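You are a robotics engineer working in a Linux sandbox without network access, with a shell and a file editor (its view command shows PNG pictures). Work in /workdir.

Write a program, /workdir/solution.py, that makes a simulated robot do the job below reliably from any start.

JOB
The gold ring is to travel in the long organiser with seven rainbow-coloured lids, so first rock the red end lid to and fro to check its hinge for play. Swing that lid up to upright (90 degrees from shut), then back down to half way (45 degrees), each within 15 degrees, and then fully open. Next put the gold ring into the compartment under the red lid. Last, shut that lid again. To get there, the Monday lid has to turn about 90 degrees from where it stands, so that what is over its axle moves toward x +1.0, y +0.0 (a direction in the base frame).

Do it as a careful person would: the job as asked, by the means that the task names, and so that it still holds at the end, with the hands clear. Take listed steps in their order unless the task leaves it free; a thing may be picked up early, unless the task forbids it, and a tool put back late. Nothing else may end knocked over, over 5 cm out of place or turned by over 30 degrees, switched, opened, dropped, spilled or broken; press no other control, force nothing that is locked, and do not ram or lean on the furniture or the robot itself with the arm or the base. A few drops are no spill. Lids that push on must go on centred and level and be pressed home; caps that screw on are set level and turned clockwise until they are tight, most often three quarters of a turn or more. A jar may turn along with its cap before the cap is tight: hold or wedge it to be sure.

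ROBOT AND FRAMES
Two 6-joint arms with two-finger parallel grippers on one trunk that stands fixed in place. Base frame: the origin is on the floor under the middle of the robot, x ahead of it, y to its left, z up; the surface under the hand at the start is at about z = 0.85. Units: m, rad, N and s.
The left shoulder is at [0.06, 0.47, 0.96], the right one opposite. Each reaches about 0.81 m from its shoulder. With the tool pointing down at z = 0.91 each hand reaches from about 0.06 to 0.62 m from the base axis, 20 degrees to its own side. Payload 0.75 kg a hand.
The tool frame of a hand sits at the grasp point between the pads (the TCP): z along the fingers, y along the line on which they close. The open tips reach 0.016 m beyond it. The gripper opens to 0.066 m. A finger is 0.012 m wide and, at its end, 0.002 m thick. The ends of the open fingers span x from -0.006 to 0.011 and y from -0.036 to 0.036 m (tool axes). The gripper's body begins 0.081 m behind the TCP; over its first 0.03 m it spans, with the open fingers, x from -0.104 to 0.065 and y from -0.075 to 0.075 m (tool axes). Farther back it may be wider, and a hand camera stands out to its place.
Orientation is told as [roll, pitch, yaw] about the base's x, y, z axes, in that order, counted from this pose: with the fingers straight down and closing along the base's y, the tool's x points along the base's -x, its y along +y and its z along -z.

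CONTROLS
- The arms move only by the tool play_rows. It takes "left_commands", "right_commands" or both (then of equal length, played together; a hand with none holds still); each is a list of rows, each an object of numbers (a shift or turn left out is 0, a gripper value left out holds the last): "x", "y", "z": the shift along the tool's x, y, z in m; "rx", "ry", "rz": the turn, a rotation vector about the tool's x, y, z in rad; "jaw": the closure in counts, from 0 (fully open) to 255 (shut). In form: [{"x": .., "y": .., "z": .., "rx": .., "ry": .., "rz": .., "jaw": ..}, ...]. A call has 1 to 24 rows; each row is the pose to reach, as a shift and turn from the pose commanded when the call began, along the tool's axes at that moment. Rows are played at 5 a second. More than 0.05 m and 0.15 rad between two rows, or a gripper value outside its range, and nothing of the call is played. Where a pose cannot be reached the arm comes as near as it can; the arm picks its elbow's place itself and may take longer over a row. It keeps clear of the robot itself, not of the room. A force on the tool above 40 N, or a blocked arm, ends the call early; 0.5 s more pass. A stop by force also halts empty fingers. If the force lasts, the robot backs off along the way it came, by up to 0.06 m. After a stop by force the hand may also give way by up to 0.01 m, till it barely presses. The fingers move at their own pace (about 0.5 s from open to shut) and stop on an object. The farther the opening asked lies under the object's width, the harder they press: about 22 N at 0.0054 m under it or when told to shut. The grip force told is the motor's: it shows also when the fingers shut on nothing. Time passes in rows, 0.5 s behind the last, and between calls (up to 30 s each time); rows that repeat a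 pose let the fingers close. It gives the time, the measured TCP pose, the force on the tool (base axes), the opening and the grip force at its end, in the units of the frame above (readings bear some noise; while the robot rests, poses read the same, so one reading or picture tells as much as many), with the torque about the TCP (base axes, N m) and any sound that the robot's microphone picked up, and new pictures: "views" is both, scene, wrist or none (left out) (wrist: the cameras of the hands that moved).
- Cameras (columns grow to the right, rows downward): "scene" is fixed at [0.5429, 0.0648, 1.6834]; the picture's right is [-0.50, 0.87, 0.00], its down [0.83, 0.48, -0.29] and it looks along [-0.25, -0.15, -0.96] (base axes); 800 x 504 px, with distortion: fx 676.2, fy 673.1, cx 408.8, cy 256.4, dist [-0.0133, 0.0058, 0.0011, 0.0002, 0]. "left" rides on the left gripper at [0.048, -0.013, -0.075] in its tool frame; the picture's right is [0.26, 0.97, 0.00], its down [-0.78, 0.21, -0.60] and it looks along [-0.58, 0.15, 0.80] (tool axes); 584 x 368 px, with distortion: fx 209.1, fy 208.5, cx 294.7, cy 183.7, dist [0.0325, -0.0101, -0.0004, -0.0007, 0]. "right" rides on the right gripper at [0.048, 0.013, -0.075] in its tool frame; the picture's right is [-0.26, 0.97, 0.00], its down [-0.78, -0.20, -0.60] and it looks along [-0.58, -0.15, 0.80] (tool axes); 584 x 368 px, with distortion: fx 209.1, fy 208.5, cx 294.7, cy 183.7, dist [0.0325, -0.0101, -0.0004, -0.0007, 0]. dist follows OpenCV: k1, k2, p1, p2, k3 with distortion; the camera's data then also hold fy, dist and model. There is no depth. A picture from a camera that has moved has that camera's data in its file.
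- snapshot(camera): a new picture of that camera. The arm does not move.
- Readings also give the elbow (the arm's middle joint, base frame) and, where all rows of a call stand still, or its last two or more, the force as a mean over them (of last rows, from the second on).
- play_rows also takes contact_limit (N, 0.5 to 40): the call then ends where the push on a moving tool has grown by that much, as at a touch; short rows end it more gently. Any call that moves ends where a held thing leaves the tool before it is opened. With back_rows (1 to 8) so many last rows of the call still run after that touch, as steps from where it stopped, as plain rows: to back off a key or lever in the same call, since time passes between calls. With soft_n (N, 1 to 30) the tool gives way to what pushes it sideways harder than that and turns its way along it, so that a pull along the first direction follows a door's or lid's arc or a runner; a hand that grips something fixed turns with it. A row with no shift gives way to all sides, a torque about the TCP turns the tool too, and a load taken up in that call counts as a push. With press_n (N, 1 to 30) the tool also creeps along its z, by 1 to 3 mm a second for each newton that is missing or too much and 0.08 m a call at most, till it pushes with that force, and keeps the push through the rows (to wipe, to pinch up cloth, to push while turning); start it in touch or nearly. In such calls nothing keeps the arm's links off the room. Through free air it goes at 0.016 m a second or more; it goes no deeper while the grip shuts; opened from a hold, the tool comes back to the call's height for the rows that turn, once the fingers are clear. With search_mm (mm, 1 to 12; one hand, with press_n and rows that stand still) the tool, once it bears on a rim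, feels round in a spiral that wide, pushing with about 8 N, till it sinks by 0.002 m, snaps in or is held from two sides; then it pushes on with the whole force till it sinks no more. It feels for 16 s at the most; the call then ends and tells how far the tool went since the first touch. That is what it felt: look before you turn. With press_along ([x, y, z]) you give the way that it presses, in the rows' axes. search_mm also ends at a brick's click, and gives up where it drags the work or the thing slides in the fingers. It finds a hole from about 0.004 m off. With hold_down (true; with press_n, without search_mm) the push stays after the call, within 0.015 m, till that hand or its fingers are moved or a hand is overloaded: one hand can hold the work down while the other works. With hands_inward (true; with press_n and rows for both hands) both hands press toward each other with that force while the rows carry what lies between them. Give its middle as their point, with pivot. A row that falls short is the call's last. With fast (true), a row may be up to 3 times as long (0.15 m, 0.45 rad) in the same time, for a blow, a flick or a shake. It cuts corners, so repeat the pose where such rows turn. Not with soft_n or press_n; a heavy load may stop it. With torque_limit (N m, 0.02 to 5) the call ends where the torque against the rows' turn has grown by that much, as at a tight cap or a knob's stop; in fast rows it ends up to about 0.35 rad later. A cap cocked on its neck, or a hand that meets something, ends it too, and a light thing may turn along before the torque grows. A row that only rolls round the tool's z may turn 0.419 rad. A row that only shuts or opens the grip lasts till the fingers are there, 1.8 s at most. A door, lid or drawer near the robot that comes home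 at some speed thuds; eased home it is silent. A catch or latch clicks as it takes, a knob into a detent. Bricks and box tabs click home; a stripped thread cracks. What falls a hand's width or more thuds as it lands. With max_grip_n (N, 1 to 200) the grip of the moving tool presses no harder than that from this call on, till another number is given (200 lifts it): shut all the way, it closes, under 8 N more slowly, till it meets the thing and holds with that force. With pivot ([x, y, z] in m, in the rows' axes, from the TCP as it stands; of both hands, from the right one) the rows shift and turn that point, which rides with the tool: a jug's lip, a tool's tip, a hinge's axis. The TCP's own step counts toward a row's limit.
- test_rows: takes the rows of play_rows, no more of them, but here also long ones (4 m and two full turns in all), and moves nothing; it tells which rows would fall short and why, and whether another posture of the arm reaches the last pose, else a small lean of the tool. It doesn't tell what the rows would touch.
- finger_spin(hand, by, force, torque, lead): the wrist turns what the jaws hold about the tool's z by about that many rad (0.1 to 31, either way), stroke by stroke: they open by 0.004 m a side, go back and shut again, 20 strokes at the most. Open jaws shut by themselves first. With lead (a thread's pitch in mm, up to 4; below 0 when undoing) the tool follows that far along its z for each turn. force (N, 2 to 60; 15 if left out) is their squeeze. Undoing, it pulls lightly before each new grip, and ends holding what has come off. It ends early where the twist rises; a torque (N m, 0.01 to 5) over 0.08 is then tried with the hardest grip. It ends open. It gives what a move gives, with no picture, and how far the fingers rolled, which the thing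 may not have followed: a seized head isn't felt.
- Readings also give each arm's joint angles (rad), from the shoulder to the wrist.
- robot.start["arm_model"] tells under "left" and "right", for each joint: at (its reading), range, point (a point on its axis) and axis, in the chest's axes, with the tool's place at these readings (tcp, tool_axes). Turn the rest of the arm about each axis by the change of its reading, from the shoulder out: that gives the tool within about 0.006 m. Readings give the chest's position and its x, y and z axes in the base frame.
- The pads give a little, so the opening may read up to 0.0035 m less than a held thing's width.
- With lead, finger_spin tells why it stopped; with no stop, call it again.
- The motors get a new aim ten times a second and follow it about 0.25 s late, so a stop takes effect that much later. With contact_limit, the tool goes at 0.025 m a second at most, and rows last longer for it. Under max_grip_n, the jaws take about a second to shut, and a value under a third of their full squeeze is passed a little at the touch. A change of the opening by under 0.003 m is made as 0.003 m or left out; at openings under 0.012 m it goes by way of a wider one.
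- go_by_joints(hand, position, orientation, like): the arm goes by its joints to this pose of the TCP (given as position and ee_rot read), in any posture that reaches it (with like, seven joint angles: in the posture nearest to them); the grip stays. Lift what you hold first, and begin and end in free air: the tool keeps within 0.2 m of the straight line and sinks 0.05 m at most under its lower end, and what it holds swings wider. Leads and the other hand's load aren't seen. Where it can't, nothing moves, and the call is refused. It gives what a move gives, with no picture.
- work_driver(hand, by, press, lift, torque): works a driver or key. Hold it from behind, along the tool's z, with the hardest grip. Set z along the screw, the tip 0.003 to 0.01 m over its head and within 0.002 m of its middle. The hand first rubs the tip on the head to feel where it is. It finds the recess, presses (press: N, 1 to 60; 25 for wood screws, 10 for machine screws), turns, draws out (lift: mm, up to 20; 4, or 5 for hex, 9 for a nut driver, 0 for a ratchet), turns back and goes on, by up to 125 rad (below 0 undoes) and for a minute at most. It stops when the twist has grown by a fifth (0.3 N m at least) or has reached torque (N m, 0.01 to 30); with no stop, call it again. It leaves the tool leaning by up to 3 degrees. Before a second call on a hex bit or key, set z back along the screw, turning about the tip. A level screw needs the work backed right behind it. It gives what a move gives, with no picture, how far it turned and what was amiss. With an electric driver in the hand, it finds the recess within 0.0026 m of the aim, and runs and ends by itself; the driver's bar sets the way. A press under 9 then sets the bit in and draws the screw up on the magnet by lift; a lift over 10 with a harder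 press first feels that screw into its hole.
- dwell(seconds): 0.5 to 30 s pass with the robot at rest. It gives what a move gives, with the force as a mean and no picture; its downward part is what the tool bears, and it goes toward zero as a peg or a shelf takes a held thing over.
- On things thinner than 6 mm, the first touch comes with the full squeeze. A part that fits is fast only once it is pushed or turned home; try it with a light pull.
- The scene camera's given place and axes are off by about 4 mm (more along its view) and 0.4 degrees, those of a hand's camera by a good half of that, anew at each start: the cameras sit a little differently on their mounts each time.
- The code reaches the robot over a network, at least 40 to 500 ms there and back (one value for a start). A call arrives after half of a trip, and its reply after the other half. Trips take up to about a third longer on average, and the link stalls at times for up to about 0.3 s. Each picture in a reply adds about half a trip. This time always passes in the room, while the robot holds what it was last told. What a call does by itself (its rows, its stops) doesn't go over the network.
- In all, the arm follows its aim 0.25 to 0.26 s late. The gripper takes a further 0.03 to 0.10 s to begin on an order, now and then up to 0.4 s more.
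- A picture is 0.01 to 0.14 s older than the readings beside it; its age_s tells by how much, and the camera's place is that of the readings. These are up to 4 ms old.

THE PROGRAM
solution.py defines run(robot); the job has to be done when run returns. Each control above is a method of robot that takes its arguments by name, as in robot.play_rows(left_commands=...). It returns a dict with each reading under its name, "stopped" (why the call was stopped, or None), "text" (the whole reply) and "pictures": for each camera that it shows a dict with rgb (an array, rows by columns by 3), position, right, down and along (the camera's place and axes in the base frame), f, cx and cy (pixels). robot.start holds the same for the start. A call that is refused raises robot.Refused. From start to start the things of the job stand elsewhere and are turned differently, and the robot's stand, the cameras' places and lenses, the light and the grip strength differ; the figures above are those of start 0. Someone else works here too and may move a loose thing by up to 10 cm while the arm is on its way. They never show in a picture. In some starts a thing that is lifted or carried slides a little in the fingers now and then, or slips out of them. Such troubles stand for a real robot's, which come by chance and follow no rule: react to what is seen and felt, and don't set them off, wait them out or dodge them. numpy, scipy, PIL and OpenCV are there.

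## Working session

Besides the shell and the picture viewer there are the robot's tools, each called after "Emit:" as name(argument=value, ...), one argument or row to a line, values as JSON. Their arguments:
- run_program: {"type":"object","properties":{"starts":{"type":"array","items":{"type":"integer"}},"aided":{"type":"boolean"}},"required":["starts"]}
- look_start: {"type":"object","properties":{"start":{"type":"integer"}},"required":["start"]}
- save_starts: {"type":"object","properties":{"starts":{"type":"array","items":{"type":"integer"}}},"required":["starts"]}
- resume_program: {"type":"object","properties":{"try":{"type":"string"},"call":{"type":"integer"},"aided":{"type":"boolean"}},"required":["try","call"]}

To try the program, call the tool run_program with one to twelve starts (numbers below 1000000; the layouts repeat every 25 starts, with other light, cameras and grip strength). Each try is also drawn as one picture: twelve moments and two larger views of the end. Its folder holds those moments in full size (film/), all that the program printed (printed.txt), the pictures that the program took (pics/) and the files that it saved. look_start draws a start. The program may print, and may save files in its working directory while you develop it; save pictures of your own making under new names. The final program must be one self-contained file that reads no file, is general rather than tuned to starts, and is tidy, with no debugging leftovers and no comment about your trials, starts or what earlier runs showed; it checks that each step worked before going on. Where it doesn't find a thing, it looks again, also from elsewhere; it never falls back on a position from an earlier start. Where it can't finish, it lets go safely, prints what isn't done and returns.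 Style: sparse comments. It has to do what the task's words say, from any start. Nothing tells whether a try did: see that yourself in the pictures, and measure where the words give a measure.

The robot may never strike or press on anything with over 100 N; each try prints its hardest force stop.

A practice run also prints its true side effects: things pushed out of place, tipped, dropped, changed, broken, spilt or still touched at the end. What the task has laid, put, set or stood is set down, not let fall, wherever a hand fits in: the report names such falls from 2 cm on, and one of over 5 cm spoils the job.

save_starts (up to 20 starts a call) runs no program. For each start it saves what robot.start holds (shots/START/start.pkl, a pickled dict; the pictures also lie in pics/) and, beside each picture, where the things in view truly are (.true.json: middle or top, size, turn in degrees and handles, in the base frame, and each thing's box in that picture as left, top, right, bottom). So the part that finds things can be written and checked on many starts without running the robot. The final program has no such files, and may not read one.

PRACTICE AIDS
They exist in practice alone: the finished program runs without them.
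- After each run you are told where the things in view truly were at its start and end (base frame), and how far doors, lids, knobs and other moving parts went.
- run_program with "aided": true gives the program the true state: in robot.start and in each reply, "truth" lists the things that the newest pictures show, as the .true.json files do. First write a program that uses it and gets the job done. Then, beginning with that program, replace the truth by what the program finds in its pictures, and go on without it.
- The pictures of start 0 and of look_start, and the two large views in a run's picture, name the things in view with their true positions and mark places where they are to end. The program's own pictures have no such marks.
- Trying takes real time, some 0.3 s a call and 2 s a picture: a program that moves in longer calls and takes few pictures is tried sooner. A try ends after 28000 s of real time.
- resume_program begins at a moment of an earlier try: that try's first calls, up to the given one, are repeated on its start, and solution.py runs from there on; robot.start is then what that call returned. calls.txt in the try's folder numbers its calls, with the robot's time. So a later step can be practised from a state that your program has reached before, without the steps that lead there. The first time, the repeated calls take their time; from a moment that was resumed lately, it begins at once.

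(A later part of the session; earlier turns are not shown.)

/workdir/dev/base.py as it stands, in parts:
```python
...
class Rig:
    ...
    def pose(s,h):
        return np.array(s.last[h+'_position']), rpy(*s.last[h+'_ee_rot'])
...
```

View /workdir/pics/v.png

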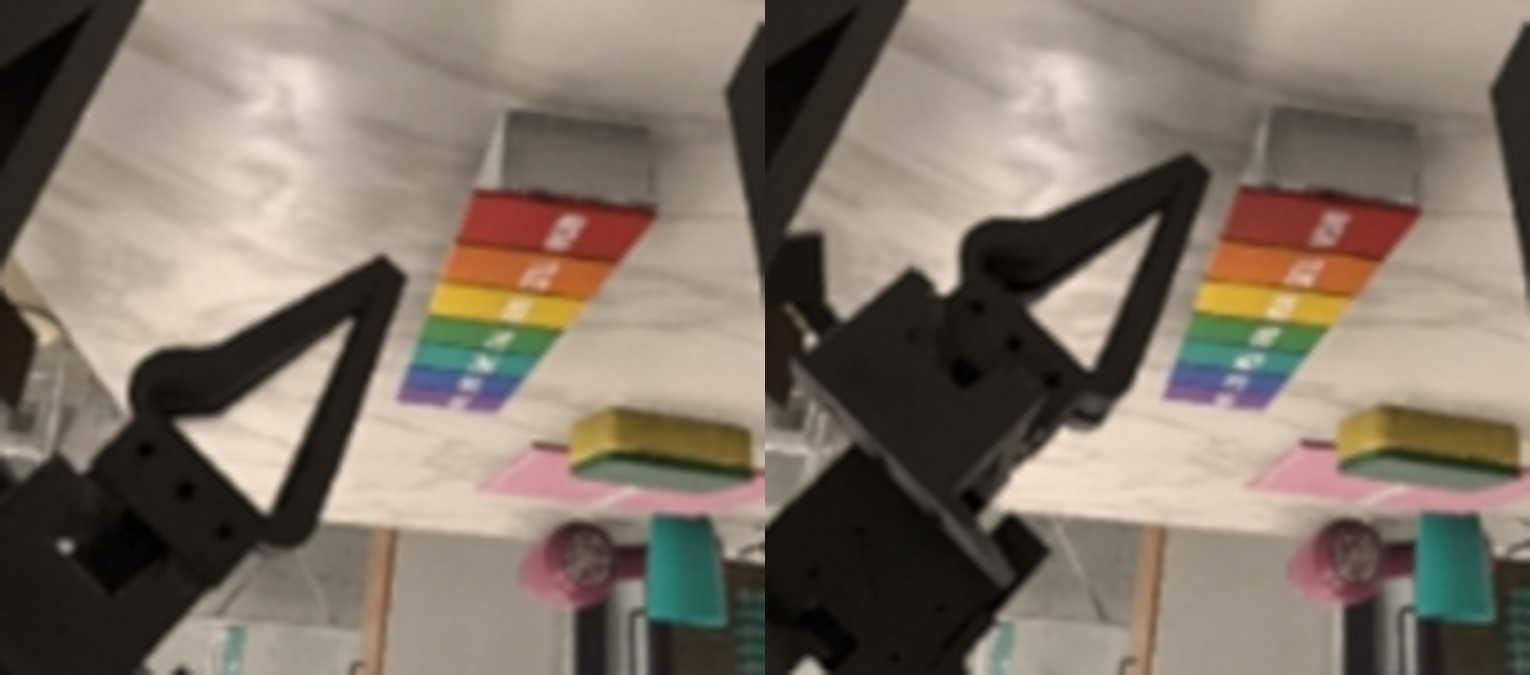

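```bash
cd /workdir; cat > dev/util.py <<'EOF'
import json,pickle,numpy as np,cv2
from PIL import Image
np.set_printoptions(precision=4, suppress=True, linewidth=160)
def loadpic(base):
    p=json.load(open(base+'.json'))
    for k in ('position','right','down','along','dist'): p[k]=np.array(p[k],float)
    p['rgb']=np.array(Image.open(base+'.png').convert('RGB'))
    return p
def true(s): return {x['name']:x for x in json.load(open(f'/workdir/shots/{s}/pics/000_scene.true.json'))['things']}
def proj(p,X):
    R=np.array([p['right'],p['down'],p['along']]); q=(np.asarray(X)-p['position'])@R.T
    x=q[...,0]/q[...,2];y=q[...,1]/q[...,2];k1,k2,p1,p2,k3=p['dist'];r=x*x+y*y;f=1+r*(k1+r*(k2+r*k3))
    return np.stack([p['f']*(x*f+2*p1*x*y+p2*(r+2*x*x))+p['cx'],p['fy']*(y*f+p1*(r+2*y*y)+2*p2*x*y)+p['cy']],-1)
EOF
cat > dev/geo.py <<'EOF'
from util import *
acc=[];H=[]
for s in range(40):
    p=loadpic(f'/workdir/shots/{s}/pics/000_scene'); t=true(s); c=np.array(t['weekly pill organiser']['centre'])
    res=0.00025
    xs=np.arange(-0.05,0.05,res); ys=np.arange(-0.14,0.14,res)
    X=np.stack(np.meshgrid(c[0]+xs,c[1]+ys,indexing='ij')+(np.full((len(xs),len(ys)),0.877),),-1)
    uv=proj(p,X).astype(np.float32)
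    im=cv2.remap(p['rgb'],uv[...,0],uv[...,1],cv2.INTER_CUBIC).astype(np.float32)
    hsv=cv2.cvtColor(im/255,cv2.COLOR_RGB2HSV)
    ch=im.max(2)-im.min(2)
    row=[];hh=[]
    for k in range(7):
        yc=0.104-k*0.03467
        j=int((yc+0.14)/res); 
        hh.append(np.median(hsv[130:170,j-25:j+25].reshape(-1,3),0))
    H.append(hh)
    # red lid extents
    j=int((0.104+0.14)/res)
    m=((im[...,0]-im[...,1])>0.55*np.median((im[...,0]-im[...,1])[130:170,j-25:j+25]))&((hsv[...,0]<12)|(hsv[...,0]>340))
    m=cv2.morphologyEx(m.astype(np.uint8),cv2.MORPH_OPEN,np.ones((5,5)))
    n,l,st,ce=cv2.connectedComponentsWithStats(m); k=1+st[1:,4].argmax(); pts=np.argwhere(l==k).astype(np.float32)
    (a,b),(w,h),ang=cv2.minAreaRect(pts)
    print(s,'centre',np.round([(a*res-0.05)*1e3,(b*res-0.14)*1e3],1),'size',np.round(np.array([w,h])*res*1e3,1),round(ang,1))
    if s<3: acc.append(im)
H=np.array(H); H[:,0,0]=(H[:,0,0]+180)%360-180
print(np.percentile(H,[5,50,95],axis=0).transpose(1,2,0))
Image.fromarray(np.vstack(acc).clip(0,255).astype(np.uint8)).save('/workdir/pics/v.png')
EOF
cd dev; python3 geo.py
```

```text
0 centre [ 0.9 99.8] size [32.  51.2] 90.0
1 centre [-11.4 104.2] size [52.2 32.5] -0.0
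2 centre [-9.  99.6] size [32.2 51.5] 90.0
3 centre [ -9.4 102. ] size [32.  51.8] 90.0
4 centre [-6.1 99.2] size [32.  51.8] 90.0
5 centre [-6.5 97.6] size [31.8 51.5] 90.0
6 centre [-3.5 98.9] size [31.8 51.5] 90.0
7 centre [-4.4 98.4] size [31.2 50.8] 90.0
8 centre [-3.1 96.1] size [31.2 50.7] 90.0
9 centre [ -8.4 105.6] size [31.8 51.3] 90.0
10 centre [ -6.2 105.6] size [32.2 51.5] 90.0
11 centre [-7.  99.5] size [31.5 51. ] 90.0
12 centre [ -5.3 104.9] size [31.8 51.5] 90.0
13 centre [  4. 103.] size [32. 52.] 90.0
14 centre [-0.5 98.5] size [32.  51.5] 90.0
15 centre [ -6.9 100.6] size [32.2 51.8] 90.0
16 centre [ -6.6 110.1] size [32.2 51.7] 90.0
17 centre [ -0.8 103.7] size [32.  51.5] 90.0
18 centre [ -2.5 107.1] size [32.2 52. ] 90.0
19 centre [ -1.6 107.2] size [51.2 31.5] 0.0
20 centre [ -7. 103.] size [50.5 31.5] 0.0
21 centre [  1.5 105.6] size [31.8 52. ] 90.0
22 centre [  4.2 110.9] size [31.8 51.5] 90.0
23 centre [  1.  104.5] size [32.  51.5] 90.0
24 centre [ -0.8 101. ] size [32.  51.5] 90.0
25 centre [ -0.6 107.5] size [33.  52.2] 90.0
26 centre [ -0.5 105.1] size [51.5 32.2] -0.0
27 centre [-11.9  99. ] size [51.2 32. ] -0.0
28 centre [ -1.4 106.1] size [51.2 31.7] 0.0
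29 centre [ -7.8 101.4] size [31.8 51. ] 90.0
30 centre [  1.9 103. ] size [32.  51.8] 90.0
31 centre [-10.4 102.6] size [32.8 52.2] 90.0
32 centre [ -5.3 110.3] size [32.  51.5] 90.0
33 centre [-7.2 92.4] size [51.8 32.1] 0.4
34 centre [-9.9 98.6] size [31.9 51.7] 89.5
35 centre [-10.4 106.7] size [51.2 32. ] 0.0
36 centre [ -6.4 111. ] size [50.7 31.5] 0.0
37 centre [ -2.9 102.9] size [31.8 51.8] 90.0
38 centre [ -1.1 102.5] size [31.9 51.8] 89.5
39 centre [ 1.8 97. ] size [32.  51.5] 90.0
[[[  0.9147   3.       4.0399]
  [  0.5409   0.7047   0.7501]
  [  0.5235   0.649    0.7655]]

 [[ 21.2528  24.2519  26.542 ]
  [  0.644    0.7818   0.8233]
  [  0.6257   0.7647   0.8863]]

 [[ 43.2457  45.8616  48.2191]
  [  0.6696   0.7879   0.8328]
  [  0.6265   0.7706   0.8876]]

 [[113.2448 121.1585 126.6558]
  [  0.3752   0.4628   0.5038]
  [  0.3678   0.4627   0.5657]]

 [[167.82   172.5463 177.5855]
  [  0.4327   0.6222   0.6843]
  [  0.3725   0.498    0.6094]]

 [[ 29.7855 221.1811 224.7149]
  [  0.1073   0.5846   0.6522]
  [  0.1633   0.5255   0.6414]]

 [[ 28.4998 270.     282.8571]
  [  0.0983   0.4245   0.4733]
  [  0.1155   0.4863   0.6178]]]
```

```bash
cd /workdir/dev; cat > tips.py <<'EOF'
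from util import *
W=Image.new('RGB',(1600,800))
i=0
for h in ('right','left'):
  for s in (0,3):
    p=loadpic(f'/workdir/shots/{s}/pics/000_{h}'); d=pickle.load(open(f'/workdir/shots/{s}/start.pkl','rb'))
    from scipy.spatial.transform import Rotation as Rot
    R=Rot.from_euler('xyz',d[h+'_ee_rot']).as_matrix()@np.diag([-1.,1,-1]); t=np.array(d[h+'_position'])
    print(h,s,(p['position']-t)@R, p['right']@R,p['along']@R,p['f'],p['cx'],p['cy'])
    for j,sg in enumerate((-1,1)):
        pts=np.array([[x,sg*y,0.016] for x in (-0.006,0.006) for y in (0.033,0.036)]+[[0,sg*0.033,0]])
        uv=proj(p,t+pts@R.T); c=uv.mean(0).astype(int)
        im=np.array(Image.fromarray(p['rgb']).crop((c[0]-33,c[1]-33,c[0]+33,c[1]+33)).resize((396,396),Image.BICUBIC))
        im=(255*(im/255.)**0.6).astype(np.uint8)
        for q in uv: cv2.circle(im,tuple(((q-c+33+0.5)*6).astype(int)),3,(255,0,0),-1)
        W.paste(Image.fromarray(im),((i%4)*400,(i//4)*400)); i+=1
W.save('/workdir/pics/v.png')
EOF
python3 tips.py; python3 - <<'EOF'
import pickle,numpy as np
from scipy.spatial.transform import Rotation as Rot
np.set_printoptions(precision=4,suppress=True)
for s in range(0,40,4):
    d=pickle.load(open(f'/workdir/shots/{s}/start.pkl','rb'));h='right';p=d['pictures'][h]
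    R=Rot.from_euler('xyz',d[h+'_ee_rot']).as_matrix()@np.diag([-1.,1,-1]); t=np.array(d[h+'_position'])
    print(s,(p['position']-t)@R, p['along']@R,p['f'],p['cx'],p['cy'],p['rgb'].shape,d['pictures']['scene']['f'],d['pictures']['scene']['rgb'].shape,d['left_position'],d['right_position'])
EOF
```

```text
right 0 [ 0.0485  0.013  -0.0748] [-0.2563  0.9665  0.0011] [-0.5779 -0.1542  0.8014] 209.1 294.7 183.7
right 3 [ 0.0476  0.0117 -0.0747] [-0.2551  0.9669 -0.0011] [-0.5756 -0.1509  0.8037] 209.1 294.7 183.7
left 0 [ 0.0477 -0.0128 -0.0756] [0.2558 0.9667 0.0025] [-0.5778  0.1507  0.8021] 209.1 294.7 183.7
left 3 [ 0.0473 -0.0125 -0.0754] [ 0.2561  0.9666 -0.0001] [-0.5754  0.1525  0.8036] 209.1 294.7 183.7
0 [ 0.0485  0.013  -0.0748] [-0.5779 -0.1542  0.8014] 209.1 294.7 183.7 (368, 584, 3) 676.2 (504, 800, 3) [0.2762, 0.0888, 1.089] [0.2723, -0.0996, 1.1051]
4 [ 0.0483  0.013  -0.0749] [-0.5764 -0.1515  0.803 ] 209.1 294.7 183.7 (368, 584, 3) 676.2 (504, 800, 3) [0.2764, 0.0883, 1.1084] [0.3228, -0.1459, 1.0597]
8 [ 0.0467  0.0128 -0.075 ] [-0.5763 -0.1536  0.8027] 209.1 294.7 183.7 (368, 584, 3) 676.2 (504, 800, 3) [0.3213, 0.1488, 1.0602] [0.2813, -0.0702, 1.0992]
12 [ 0.0487  0.0124 -0.0751] [-0.5768 -0.1534  0.8023] 209.1 294.7 183.7 (368, 584, 3) 676.2 (504, 800, 3) [0.286, 0.0479, 1.0586] [0.3513, -0.226, 1.0601]
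16 [ 0.0473  0.0134 -0.0747] [-0.5777 -0.1528  0.8018] 209.1 294.7 183.7 (368, 584, 3) 676.2 (504, 800, 3) [0.3263, 0.1369, 1.0601] [0.2645, -0.1196, 1.0955]
20 [ 0.0473  0.0131 -0.0747] [-0.5759 -0.153   0.8031] 209.1 294.7 183.7 (368, 584, 3) 676.2 (504, 800, 3) [0.2778, 0.0849, 1.0596] [0.3554, -0.221, 1.06]
24 [ 0.047   0.0134 -0.075 ] [-0.5773 -0.1536  0.802 ] 209.1 294.7 183.7 (368, 584, 3) 676.2 (504, 800, 3) [0.2866, 0.0462, 1.0594] [0.3148, -0.1631, 1.0601]
28 [ 0.0481  0.0118 -0.0745] [-0.5773 -0.1539  0.8018] 209.1 294.7 183.7 (368, 584, 3) 676.2 (504, 800, 3) [0.2765, 0.0876, 1.0599] [0.3031, -0.1834, 1.1262]
32 [ 0.0468  0.0131 -0.0745] [-0.5765 -0.1523  0.8027] 209.1 294.7 183.7 (368, 584, 3) 676.2 (504, 800, 3) [0.2798, 0.0764, 1.0906] [0.3223, -0.1471, 1.0601]
36 [ 0.0482  0.0132 -0.0749] [-0.5775 -0.1528  0.802 ] 209.1 294.7 183.7 (368, 584, 3) 676.2 (504, 800, 3) [0.2805, 0.0747, 1.0599] [0.3285, -0.2597, 1.12]
```

View /workdir/pics/v.png

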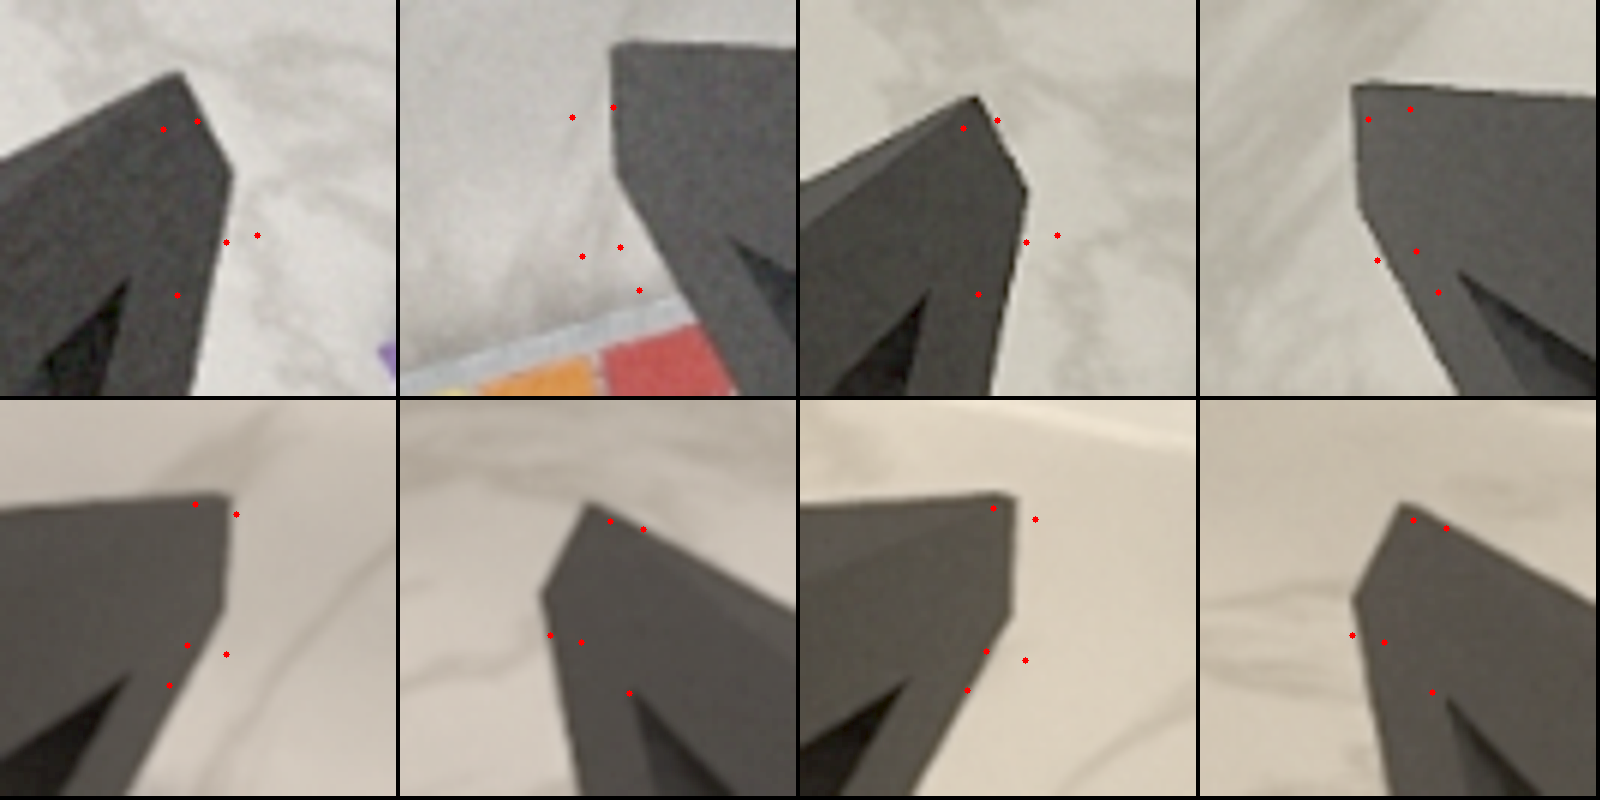

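```bash
cd /workdir/dev; cat > p_head.py <<'EOF'
"""Rock the red lid of the pill organiser, put the gold ring under it and shut it."""
import itertools

import cv2
import numpy as np
from scipy.optimize import least_squares
from scipy.spatial.transform import Rotation

COUNTER_Z = 0.85
DOWN = np.diag([-1.0, 1.0, -1.0])
X, Y, Z = np.eye(3)

# Box frame: origin mid-hinge of the red lid, x away from the lids' tabs, y toward the red end.
BOX_HEIGHT, BOX_DEPTH = 0.024, 0.045
LID_LENGTH, LID_WIDTH, LID_THICK, LID_PITCH = 0.052, 0.0325, 0.003, 0.03467
LID_HUES = np.array([1.0, 24.0, 47.0, 125.0, 174.0, 222.0, 270.0])
LID_HUE_SPAN = np.array([13.0, 11.0, 13.0, 28.0, 20.0, 20.0, 24.0])
LID_MIN_SAT = np.array([0.42, 0.48, 0.48, 0.25, 0.3, 0.33, 0.25])


def turn(axis, degrees):
    return Rotation.from_rotvec(np.radians(degrees) * np.asarray(axis, float)).as_matrix()


def rotvec(matrix):
    return Rotation.from_matrix(matrix).as_rotvec()


def unit(v):
    return v / np.linalg.norm(v, axis=-1, keepdims=True)


class Pose:
    def __init__(self, p=(0, 0, 0), R=np.eye(3)):
        self.p, self.R = np.array(p, float), np.array(R, float)

    def __mul__(self, other):
        return Pose(self(other.p), self.R @ other.R)

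    def __call__(self, points):
        return np.asarray(points, float) @ self.R.T + self.p

    def inv(self):
        return Pose(-self.p @ self.R, self.R.T)

    def moved(self, shift, spin=(0, 0, 0)):
        return Pose(self.p + shift, Rotation.from_rotvec(spin).as_matrix() @ self.R)


EOF
cat > p_vision.py <<'EOF'
class View:
    """A picture with its lens and the place of its camera as read."""

    def __init__(self, picture):
        axes = np.array([picture['right'], picture['down'], picture['along']]).T
        self.pose = Pose(picture['position'], Rotation.from_matrix(axes).as_matrix())
        self.f = picture['f']
        self.K = np.array([[self.f, 0, picture['cx']], [0, picture.get('fy', self.f), picture['cy']], [0, 0, 1]])
        self.dist = np.array(picture.get('dist', np.zeros(5)), float)
        rgb = picture['rgb'].astype(np.float32)
        top, low = rgb.max(2), rgb.min(2)
        pale = (top > 0.6 * np.percentile(top, 90)) & (top - low < 0.35 * top)
        white = np.median(rgb[pale], 0) if pale.any() else np.full(3, 180.0)
        self.rgb = cv2.GaussianBlur(rgb / white.astype(np.float32), (0, 0), 0.6)
        self.hue, self.sat, self.value = cv2.split(cv2.cvtColor(self.rgb, cv2.COLOR_RGB2HSV))
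        self.dark = (self.value < 0.42) & (self.sat * self.value < 0.09)

    def pixels(self, points):
        """Pixels of points given in the camera's frame."""
        points = np.asarray(points, float)
        flat = cv2.projectPoints(points.reshape(-1, 1, 3), np.zeros(3), np.zeros(3), self.K, self.dist)[0]
        return flat.reshape(points.shape[:-1] + (2,))

    def rays(self, pixels):
        flat = cv2.undistortPoints(np.asarray(pixels, float).reshape(-1, 1, 2), self.K, self.dist)[:, 0]
        return unit(np.c_[flat, np.ones(len(flat))])


def sample(image, pixels):
    pixels = np.asarray(pixels, np.float32)
    grid = pixels.reshape(-1, 1, 2) if pixels.ndim == 2 else pixels
    out = cv2.remap(image, grid[..., 0], grid[..., 1], cv2.INTER_LINEAR, borderMode=cv2.BORDER_REPLICATE)
    return out[:, 0] if pixels.ndim == 2 else out


def outline(view, mask):
    """Sub-pixel outline of a blob, without the parts on the picture's edge, and what lies outside it."""
    contour = max(cv2.findContours(mask.astype(np.uint8), cv2.RETR_EXTERNAL, cv2.CHAIN_APPROX_NONE)[0], key=len)
    points = contour[:, 0].astype(float)
    tangent = np.roll(points, -2, 0) - np.roll(points, 2, 0)
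    normal = np.c_[-tangent[:, 1], tangent[:, 0]] / np.maximum(np.linalg.norm(tangent, axis=1), 1e-6)[:, None]
    steps = np.arange(-2.0, 3.01, 0.5)
    profile = sample(view.rgb, points[:, None] + steps[None, :, None] * normal[:, None])
    inner, outer = profile[:, 0], profile[:, -1]
    share = np.einsum('nsc,nc->ns', profile - outer[:, None], inner - outer)
    share /= np.maximum(((inner - outer) ** 2).sum(1), 1e-6)[:, None]
    points = points + normal * (steps[0] - 0.25 + 0.5 * share.clip(0, 1).sum(1))[:, None]
    size = np.array(mask.shape[::-1])
    keep = ((points > 3) & (points < size - 4)).all(1)
    return points[keep], outer[keep]


def lid_blobs(view):
    """Patches that have the colour of a lid: (lid number, mask)."""
    blobs = []
    for k, hue in enumerate(LID_HUES):
        off = np.abs((view.hue - hue + 180) % 360 - 180)
        mask = (off < LID_HUE_SPAN[k]) & (view.sat > LID_MIN_SAT[k]) & (view.sat * view.value > 0.11)
        mask = cv2.morphologyEx(mask.astype(np.uint8), cv2.MORPH_OPEN, np.ones((3, 3), np.uint8))
        count, labels, stats, _ = cv2.connectedComponentsWithStats(mask)
        blobs += [(k, labels == i) for i in range(1, count) if stats[i, cv2.CC_STAT_AREA] >= 25]
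    return blobs


LID_CORNERS = np.array(list(itertools.product((-LID_LENGTH, 0), (-LID_WIDTH / 2, LID_WIDTH / 2), (0, LID_THICK))))
LID_EDGES = np.array([(i, j) for i in range(8) for j in range(i) if bin(i ^ j).count('1') == 1])


def lid_gaps(eye, rays, lids, angle):
    """How far (rad) each ray from eye passes outside the visible part of its lid; all in the box frame."""
    corners = LID_CORNERS[None] - np.arange(7)[:, None, None] * LID_PITCH * Y
    corners[0] = LID_CORNERS @ turn(Y, angle).T
    corners = corners - eye
    normals = unit(np.cross(corners[:, LID_EDGES[:, 0]], corners[:, LID_EDGES[:, 1]]))
    sides = np.einsum('kec,kvc->kev', normals, corners)
    on_rim = (sides.max(2) < 1e-9) | (sides.min(2) > -1e-9)
    normals = normals * -np.sign(sides.sum(2))[..., None]
    outside = np.where(on_rim, (rays @ normals.reshape(-1, 3).T).reshape(-1, 7, 12), -1).max(2)
    nearness = np.abs(eye[1] + np.arange(7) * LID_PITCH)
    hidden = np.where(nearness[None] < nearness[lids][:, None], -outside, -1).max(1)
    return np.maximum(outside[np.arange(len(lids)), lids], hidden)


def blob_rays(view, mask, count=40):
    rows, columns = np.nonzero(mask)
    pick = np.linspace(0, len(rows) - 1, count).astype(int)
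    return view.rays(np.c_[columns[pick], rows[pick]])


def edge_rays(view, blobs):
    """Rays along the lids' own edges, leaving out where the robot hides them."""
    rays, lids = [np.zeros((0, 3))], [np.zeros(0, int)]
    near_robot = cv2.dilate(cv2.morphologyEx(view.dark.astype(np.uint8), cv2.MORPH_OPEN, np.ones((4, 4), np.uint8)),
                            np.ones((7, 7), np.uint8))
    for k, mask in blobs:
        points, _ = outline(view, mask)
        points = points[near_robot[points[:, 1].astype(int), points[:, 0].astype(int)] == 0]
        points = points[::max(1, len(points) // 90)]
        if len(points):
            rays.append(view.rays(points))
            lids.append(np.full(len(points), k))
    return np.vstack(rays), np.concatenate(lids)


def blobs_on_lids(view, blobs, eye, angle, slack):
    kept = []
    for k, mask in blobs:
        rays = blob_rays(view, mask) @ eye.R.T
        if np.mean(lid_gaps(eye.p, rays, np.full(len(rays), k), angle) < slack) > 0.7:
            kept.append((k, mask))
    return kept


def find_box(view):
    """The box's pose from the fixed camera, or None."""
    blobs = lid_blobs(view)
    top = COUNTER_Z + BOX_HEIGHT + LID_THICK
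    spots = []
    for k, mask in blobs:
        rays = blob_rays(view, mask, 200) @ view.pose.R.T
        reach = (top - view.pose.p[2]) / rays[:, 2]
        share = mask.sum() * (reach.mean() / view.f) ** 2 / (LID_LENGTH * LID_WIDTH)
        if 0.4 < share < 1.4:
            spots.append((k, (view.pose.p + rays * reach[:, None]).mean(0)))
    best, most = None, 2
    for (i, a), (j, b) in itertools.combinations(spots, 2):
        if i == j or abs(np.linalg.norm(a - b) - (j - i) * LID_PITCH) > 0.006:
            continue
        along = unit(a - b)
        first = a + i * LID_PITCH * along
        support = len({k for k, c in spots if np.linalg.norm(first - k * LID_PITCH * along - c) < 0.007})
        if support + 0.01 * (j - i) > most and support >= 3:
            back = np.cross(along, Z)
            most = support + 0.01 * (j - i)
            best = Pose(first + LID_LENGTH / 2 * back - LID_THICK * Z, np.array([back, along, Z]).T)
    if best is None:
        return None
    blobs = blobs_on_lids(view, [b for b in blobs if b[0] > 0], best.inv() * view.pose, 0, 0.01)
    rays, lids = edge_rays(view, blobs)
    if len(rays) < 40:
        return None

    def gaps(v):
        eye = best.moved([v[0], v[1], 0], v[2] * Z).inv() * view.pose
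        return view.f * lid_gaps(eye.p, rays @ eye.R.T, lids, 0)

    v = least_squares(gaps, np.zeros(3), loss='soft_l1', f_scale=0.7, x_scale=[0.001, 0.001, 0.01]).x
    return best.moved([v[0], v[1], 0], v[2] * Z)


def lid_angle(view, blobs, eye):
    """The red lid's opening in degrees that fits the red in the picture best, and how well (0 to 1)."""
    red = np.zeros(view.dark.shape, bool)
    for k, mask in blobs:
        if k == 0:
            red |= mask
    rows, columns = np.mgrid[0:red.shape[0]:2, 0:red.shape[1]:2].reshape(2, -1)
    rays = view.rays(np.c_[columns, rows]) @ eye.R.T
    centre = np.array([0, 0, 0.0]) - eye.p
    near = np.linalg.norm(np.cross(rays, centre), axis=1) < LID_LENGTH + 0.008
    near &= (rays @ centre > 0) & ~view.dark[rows, columns]
    rays, is_red = rays[near], red[rows, columns][near]
    if is_red.sum() < 4:
        return None, 0.0
    angles = np.arange(-2, 126, 2.0)
    scores = []
    for angle in angles:
        frame = turn(Y, angle)
        start, way = eye.p @ frame, rays @ frame
        with np.errstate(divide='ignore', invalid='ignore'):
            a, b = (LID_CORNERS[0] - start) / way, (LID_CORNERS[-1] - start) / way
        hit = np.minimum(a, b).max(1) < np.maximum(a, b).min(1)
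        scores.append((hit & is_red).sum() / (hit | is_red).sum())
    return angles[np.argmax(scores)], max(scores)


def locate_camera(view, guess, search):
    """A hand camera's pose in the box frame and the red lid's angle, from a guess that is within search degrees."""
    everything = lid_blobs(view)
    shut = [b for b in everything if b[0] > 0]
    blobs = blobs_on_lids(view, shut, guess, 0, np.radians(search + 3))
    if len({k for k, _ in blobs}) < 3:
        return None
    rays = np.vstack([blob_rays(view, mask, 20) for _, mask in blobs])
    lids = np.repeat([k for k, _ in blobs], 20)
    weights = np.repeat([min(mask.sum(), 300) for _, mask in blobs], 20)

    def overlap(eye):
        return weights @ np.exp(-(lid_gaps(eye.p, rays @ eye.R.T, lids, 0).clip(0) / 0.03) ** 2)

    pans = np.radians(np.arange(-search, search + 0.1, 2.0))
    eye = max((guess.moved(0, guess.R @ [a, b, 0]) for a in pans for b in pans), key=overlap)
    angle, v = None, np.zeros(7)
    v[3:6] = rotvec(eye.R @ guess.R.T)
    prior = np.array([0.015] * 3 + [0.08] * 3 + [1.0])
    for slack, scale in ((0.06, 3.0), (0.015, 1.0), (0.015, 0.5)):
        blobs = blobs_on_lids(view, shut, eye, 0, slack)
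        if scale < 3:
            if angle is None:
                angle, match = lid_angle(view, everything, eye)
                angle = angle if match > 0.3 else None
            if angle is not None:
                blobs += blobs_on_lids(view, [b for b in everything if b[0] == 0], eye, angle + np.degrees(v[6]), 0.04)
        rays, lids = edge_rays(view, blobs)
        if len(rays) < 50 or len(set(lids)) < 3:
            return None

        def gaps(v):
            eye = guess.moved(v[:3], v[3:6])
            return np.r_[view.f * lid_gaps(eye.p, rays @ eye.R.T, lids, (angle or 0) + np.degrees(v[6])), v / prior]

        fit = least_squares(gaps, v, loss='cauchy' if scale < 3 else 'soft_l1', f_scale=scale,
                            x_scale=prior / 10, max_nfev=25)
        v = fit.x
        eye = guess.moved(v[:3], v[3:6])
    good = np.mean(np.abs(fit.fun[:-7]) < 1.0)
    if good < 0.55:
        return None
    seen = angle is not None and (lids == 0).sum() > 15
    return eye, angle + np.degrees(v[6]) if seen else None, good, (rays, lids, fit)


EOF
cat > vis.py <<'EOF'
from util import *
exec(open('/workdir/dev/p_head.py').read()+open('/workdir/dev/p_vision.py').read())
def draw(pic,eye,angle,extra=None,scale=3,crop=True):
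    v=View(pic); im=cv2.resize(pic['rgb'],None,fx=scale,fy=scale,interpolation=cv2.INTER_CUBIC); allp=[]
    for k in range(7):
        c=LID_CORNERS@turn(Y,(angle or 0) if k==0 else 0).T-k*LID_PITCH*Y
        q=eye.inv()(c)
        if q[:,2].min()<0.01: continue
        uv=(v.pixels(q)+0.5)*scale; 
        if k<4: allp.append(uv)
        hull=cv2.convexHull(uv.astype(np.float32))
        cv2.polylines(im,[(hull*16).astype(np.int32)],True,(0,255,255),1,cv2.LINE_AA,4)
    if extra is not None:
        for q in (v.pixels(extra)+0.5)*scale: cv2.circle(im,tuple(q.astype(int)),1,(255,255,255),-1)
    if crop:
        c=np.vstack(allp).mean(0).astype(int); x=int(np.clip(c[0]-390,0,im.shape[1]-780)); y=int(np.clip(c[1]-240,0,im.shape[0]-480)); im=im[y:y+480,x:x+780]
    return im
def grid(ims,cols=2):
    h=max(i.shape[0] for i in ims);w=max(i.shape[1] for i in ims)
    W=np.zeros((h*((len(ims)+cols-1)//cols),w*cols,3),np.uint8)
    for k,i in enumerate(ims): W[(k//cols)*h:(k//cols)*h+i.shape[0],(k%cols)*w:(k%cols)*w+i.shape[1]]=i
    Image.fromarray(W).save('/workdir/pics/v.png')
EOF
cat > t1.py <<'EOF'
from vis import *
import time
errs=[]
for s in range(40):
    t=true(s); v=View(loadpic(f'/workdir/shots/{s}/pics/000_scene')); t0=time.time(); b=find_box(v)
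    if b is None: print(s,'NONE'); continue
    errs.append(np.r_[(b.p-t['Monday lid']['pivot'])*1e3,np.degrees(rotvec(b.R)[2])])
errs=np.array(errs); print(errs.mean(0),errs.std(0),np.abs(errs).max(0),time.time()-t0)
box=Pose([0.5028,-0.036,0.874]); ims=[]
for f in ['000_right','002_right','003_right','004_left','007_left','006_right']:
    p=loadpic('/workdir/runs/004_start0/pics/'+f); v=View(p); g=box.inv()*v.pose; t0=time.time()
    r=locate_camera(v,g,8)
    if r is None: print(f,'none'); continue
    eye,ang,good,(rays,lids,fit)=r
    cov=np.linalg.inv(fit.jac.T@fit.jac)
    print(f,(eye.p-g.p)*1e3,np.degrees(rotvec(eye.R@g.R.T)),ang,good,len(rays),round(time.time()-t0,2),np.sqrt(np.diag(cov))[:3]*1e3)
    ims.append(draw(p,eye,ang,rays))
grid(ims[1:5])
EOF
python3 t1.py
```

```text
[-1.0638 -1.321   0.      0.0251] [4.1991 4.3437 0.     0.2397] [ 8.4151 12.8338  0.      0.6022] 0.06899189949035645
000_right [ -9.0749   1.5143 -14.6451] [-1.43   -3.6103 -6.5724] -0.13676147921574477 0.7796296296296297 540 0.16 [2.7653 5.0104 3.3718]
002_right [ 2.7202  3.4229 -7.3922] [ 0.4011 -2.7379 -6.4272] -0.05133797831944837 0.713953488372093 430 0.18 [0.8417 1.7222 1.5855]
003_right [ 5.4443  1.2477 -4.6268] [ 2.4009 -2.5197 -5.0365] -0.1497905833612994 0.673289183222958 906 0.24 [0.6482 0.4681 0.8813]
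004_left [-0.5205 19.8136  6.8857] [ 0.68   -2.8108 -4.0339] -0.2816487547751052 0.7341463414634146 410 0.18 [2.1687 2.7156 2.7283]
007_left [ 0.1762 19.2409  7.3233] [ 0.691  -2.6293 -4.099 ] -0.3688007615688349 0.71875 416 0.2 [2.1816 2.8396 2.8424]
006_right [-39.0531 -24.1761  -0.8879] [ 2.2741 -0.9868 10.0591] None 0.7958477508650519 289 0.17 [22.7677 19.401   7.6283]
```

View /workdir/pics/v.png

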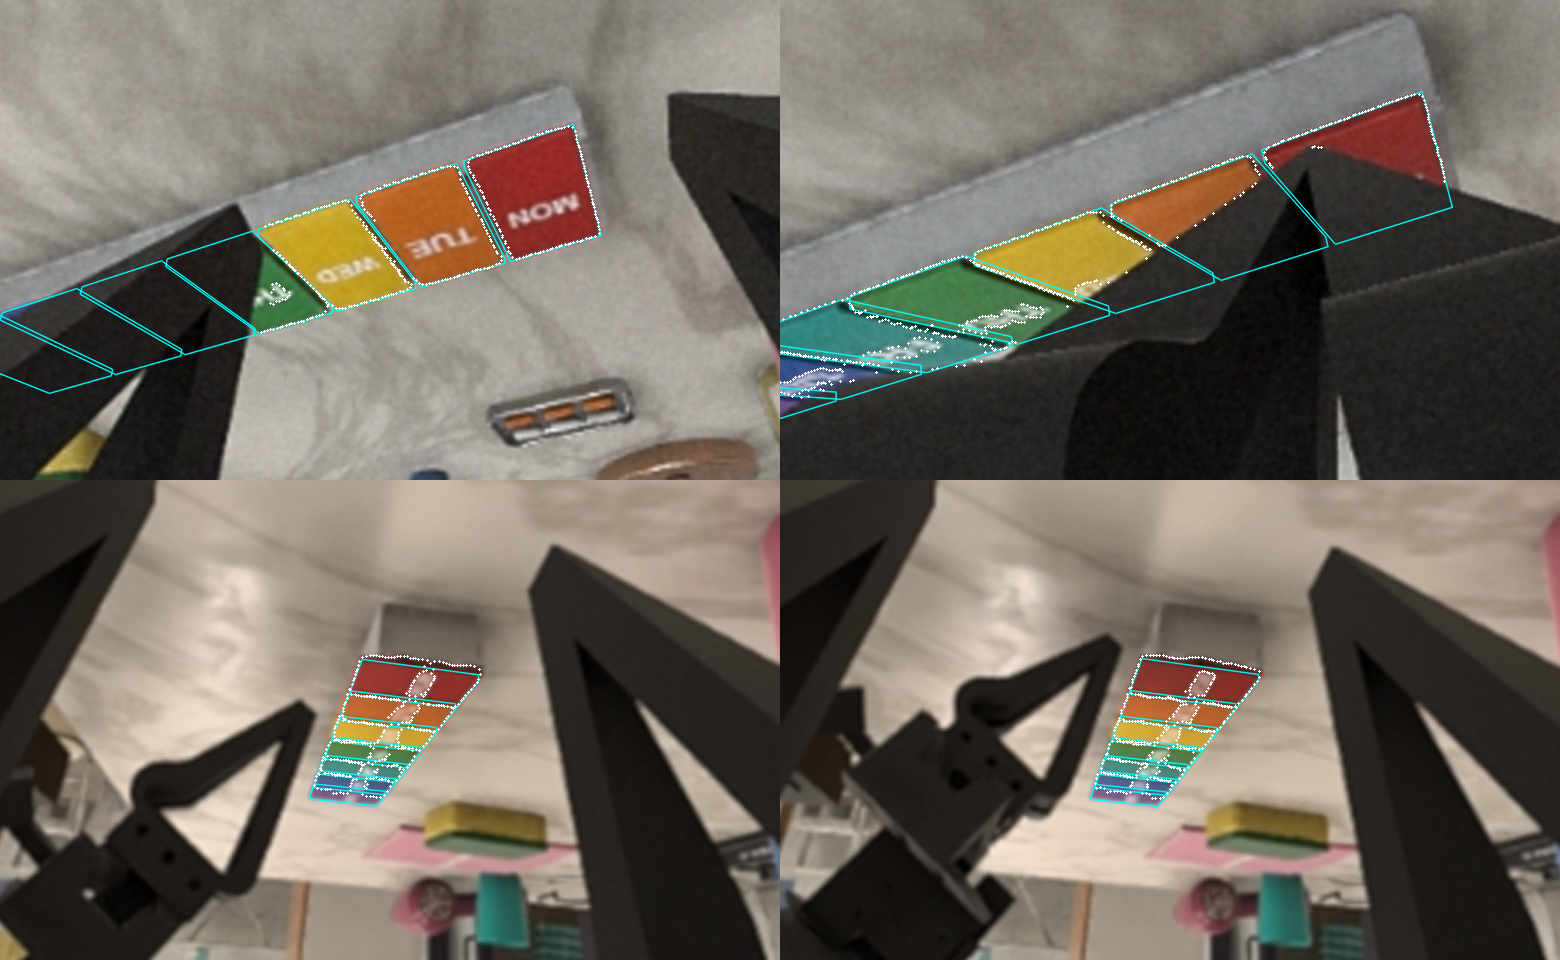

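```bash
cd /workdir/dev; cat > fing.py <<'EOF'
from vis import *
def solid_gaps(eye,rays,corners):
    c=corners-eye
    n=unit(np.cross(c[LID_EDGES[:,0]],c[LID_EDGES[:,1]])); s=n@c.T
    rim=(s.max(1)<1e-9)|(s.min(1)>-1e-9); n=n*-np.sign(s.sum(1))[:,None]
    return (rays@n[rim].T).max(1)
def wedge(g,half,sg):
    x0,x1,th,zt,a,b,c,d,dy=g
    out=[]
    for ix,iy,iz in itertools.product((0,1),(0,1),(0,1)):
        x=(x0,x1)[ix]+(0 if iz else (-a,b)[ix]); y=half+dy+(0,th)[iy]+(0 if iz else (c,d)[iy]); out.append([x,sg*y,zt if iz else zt-0.025])
    return np.array(out)
data=[]
g0=np.array([-0.0025,0.0075,0.002,0.016,0.007,0.007,0,0.008,0])
for s in range(40):
    d=pickle.load(open(f'/workdir/shots/{s}/start.pkl','rb'))
    for h in ('left','right'):
        v=View(d['pictures'][h]); T=Pose(d[h+'_position'],Rotation.from_euler('xyz',d[h+'_ee_rot']).as_matrix()@DOWN)
        M=T.inv()*v.pose; half=d[h+'_grip_width']/2; rr=[]
        n,lab=cv2.connectedComponents(cv2.morphologyEx(v.dark.astype(np.uint8),cv2.MORPH_OPEN,np.ones((3,3),np.uint8)))
        for sg in (-1,1):
            tip=v.pixels(M.inv()([0.0025,sg*(half+0.001),0.016])); ins=v.pixels(M.inv()([0.004,sg*(half+0.004),0.003])).astype(int)
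            if lab[ins[1],ins[0]]==0: break
            pts,outer=outline(v,lab==lab[ins[1],ins[0]])
            k=(np.linalg.norm(pts-tip,axis=1)<28)&(outer.min(1)>0.6)
            if k.sum()<50: break
            rr.append(v.rays(pts[k])@M.R.T)
        if len(rr)==2: data.append((s,h,M,half,rr))
print(len(data))
def res(v,dt,g):
    s,h,M,half,rr=dt; Rr=Rotation.from_rotvec(v[3:]).as_matrix()
    return np.r_[np.concatenate([209*solid_gaps(M.p+v[:3],r@Rr.T,wedge(g,half,sg)) for sg,r in zip((-1,1),rr)]),v[:3]/0.0015*0.3,v[3:]/0.003*0.3]
from scipy.sparse import lil_matrix
V=np.array([least_squares(res,np.zeros(6),args=(dt,g0),loss='soft_l1',f_scale=0.5,x_scale=1e-3).x for dt in data])
def allres(x): return np.concatenate([res(x[9+6*i:15+6*i],dt,x[:9]) for i,dt in enumerate(data)]+[[(x[3]-0.016)*1e5,x[8]*1e5]])
lens=[len(res(np.zeros(6),dt,g0)) for dt in data]; S=lil_matrix((sum(lens)+2,9+6*len(data))); o=0; S[:,:9]=1
for i,l in enumerate(lens): S[o:o+l,9+6*i:15+6*i]=1; o+=l
f=least_squares(allres,np.r_[g0,V.ravel()],jac_sparsity=S,loss='soft_l1',f_scale=0.5,x_scale=1e-3,max_nfev=60)
print('geom mm',f.x[:9]*1e3,'rms',np.sqrt(np.mean(f.fun**2)),np.median(np.abs(f.fun)))
V=f.x[9:].reshape(-1,6)
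for h in ('left','right'):
    k=np.array([dt[1]==h for dt in data]); print(h,V[k].mean(0)*1e3,V[k].std(0)*1e3, np.mean([dt[2].p for dt in data if dt[1]==h],0))
    P=np.array([dt[2].p for dt in data])[k]; print(' given sd',P.std(0)*1e3,'true sd',(P+V[k,:3]).std(0)*1e3)
EOF
time python3 fing.py
```

```text
72
geom mm [-1.2206  8.5435  1.6592 15.9999  7.8611  5.2951  1.8154 10.0702  0.0001] rms 0.12838240449422508 0.06920628230022868
left [ 0.1378  0.0296  0.547   0.8637  0.0107 -0.9243] [2.1683 1.2923 2.4678 1.2287 1.6048 3.0404] [ 0.0476 -0.0126 -0.0757]
 given sd [0.2123 0.2889 0.1885] true sd [2.1645 1.248  2.4645]
right [-0.1266  0.5147 -0.1456 -1.2032 -0.2116  2.6044] [2.1336 1.2482 2.9207 1.1963 1.4887 2.484 ] [ 0.0477  0.0127 -0.0748]
 given sd [0.6624 0.6279 0.1709] true sd [2.0915 1.08   2.8721]
real	0m13.133s
user	0m13.017s
sys	0m0.201s
```

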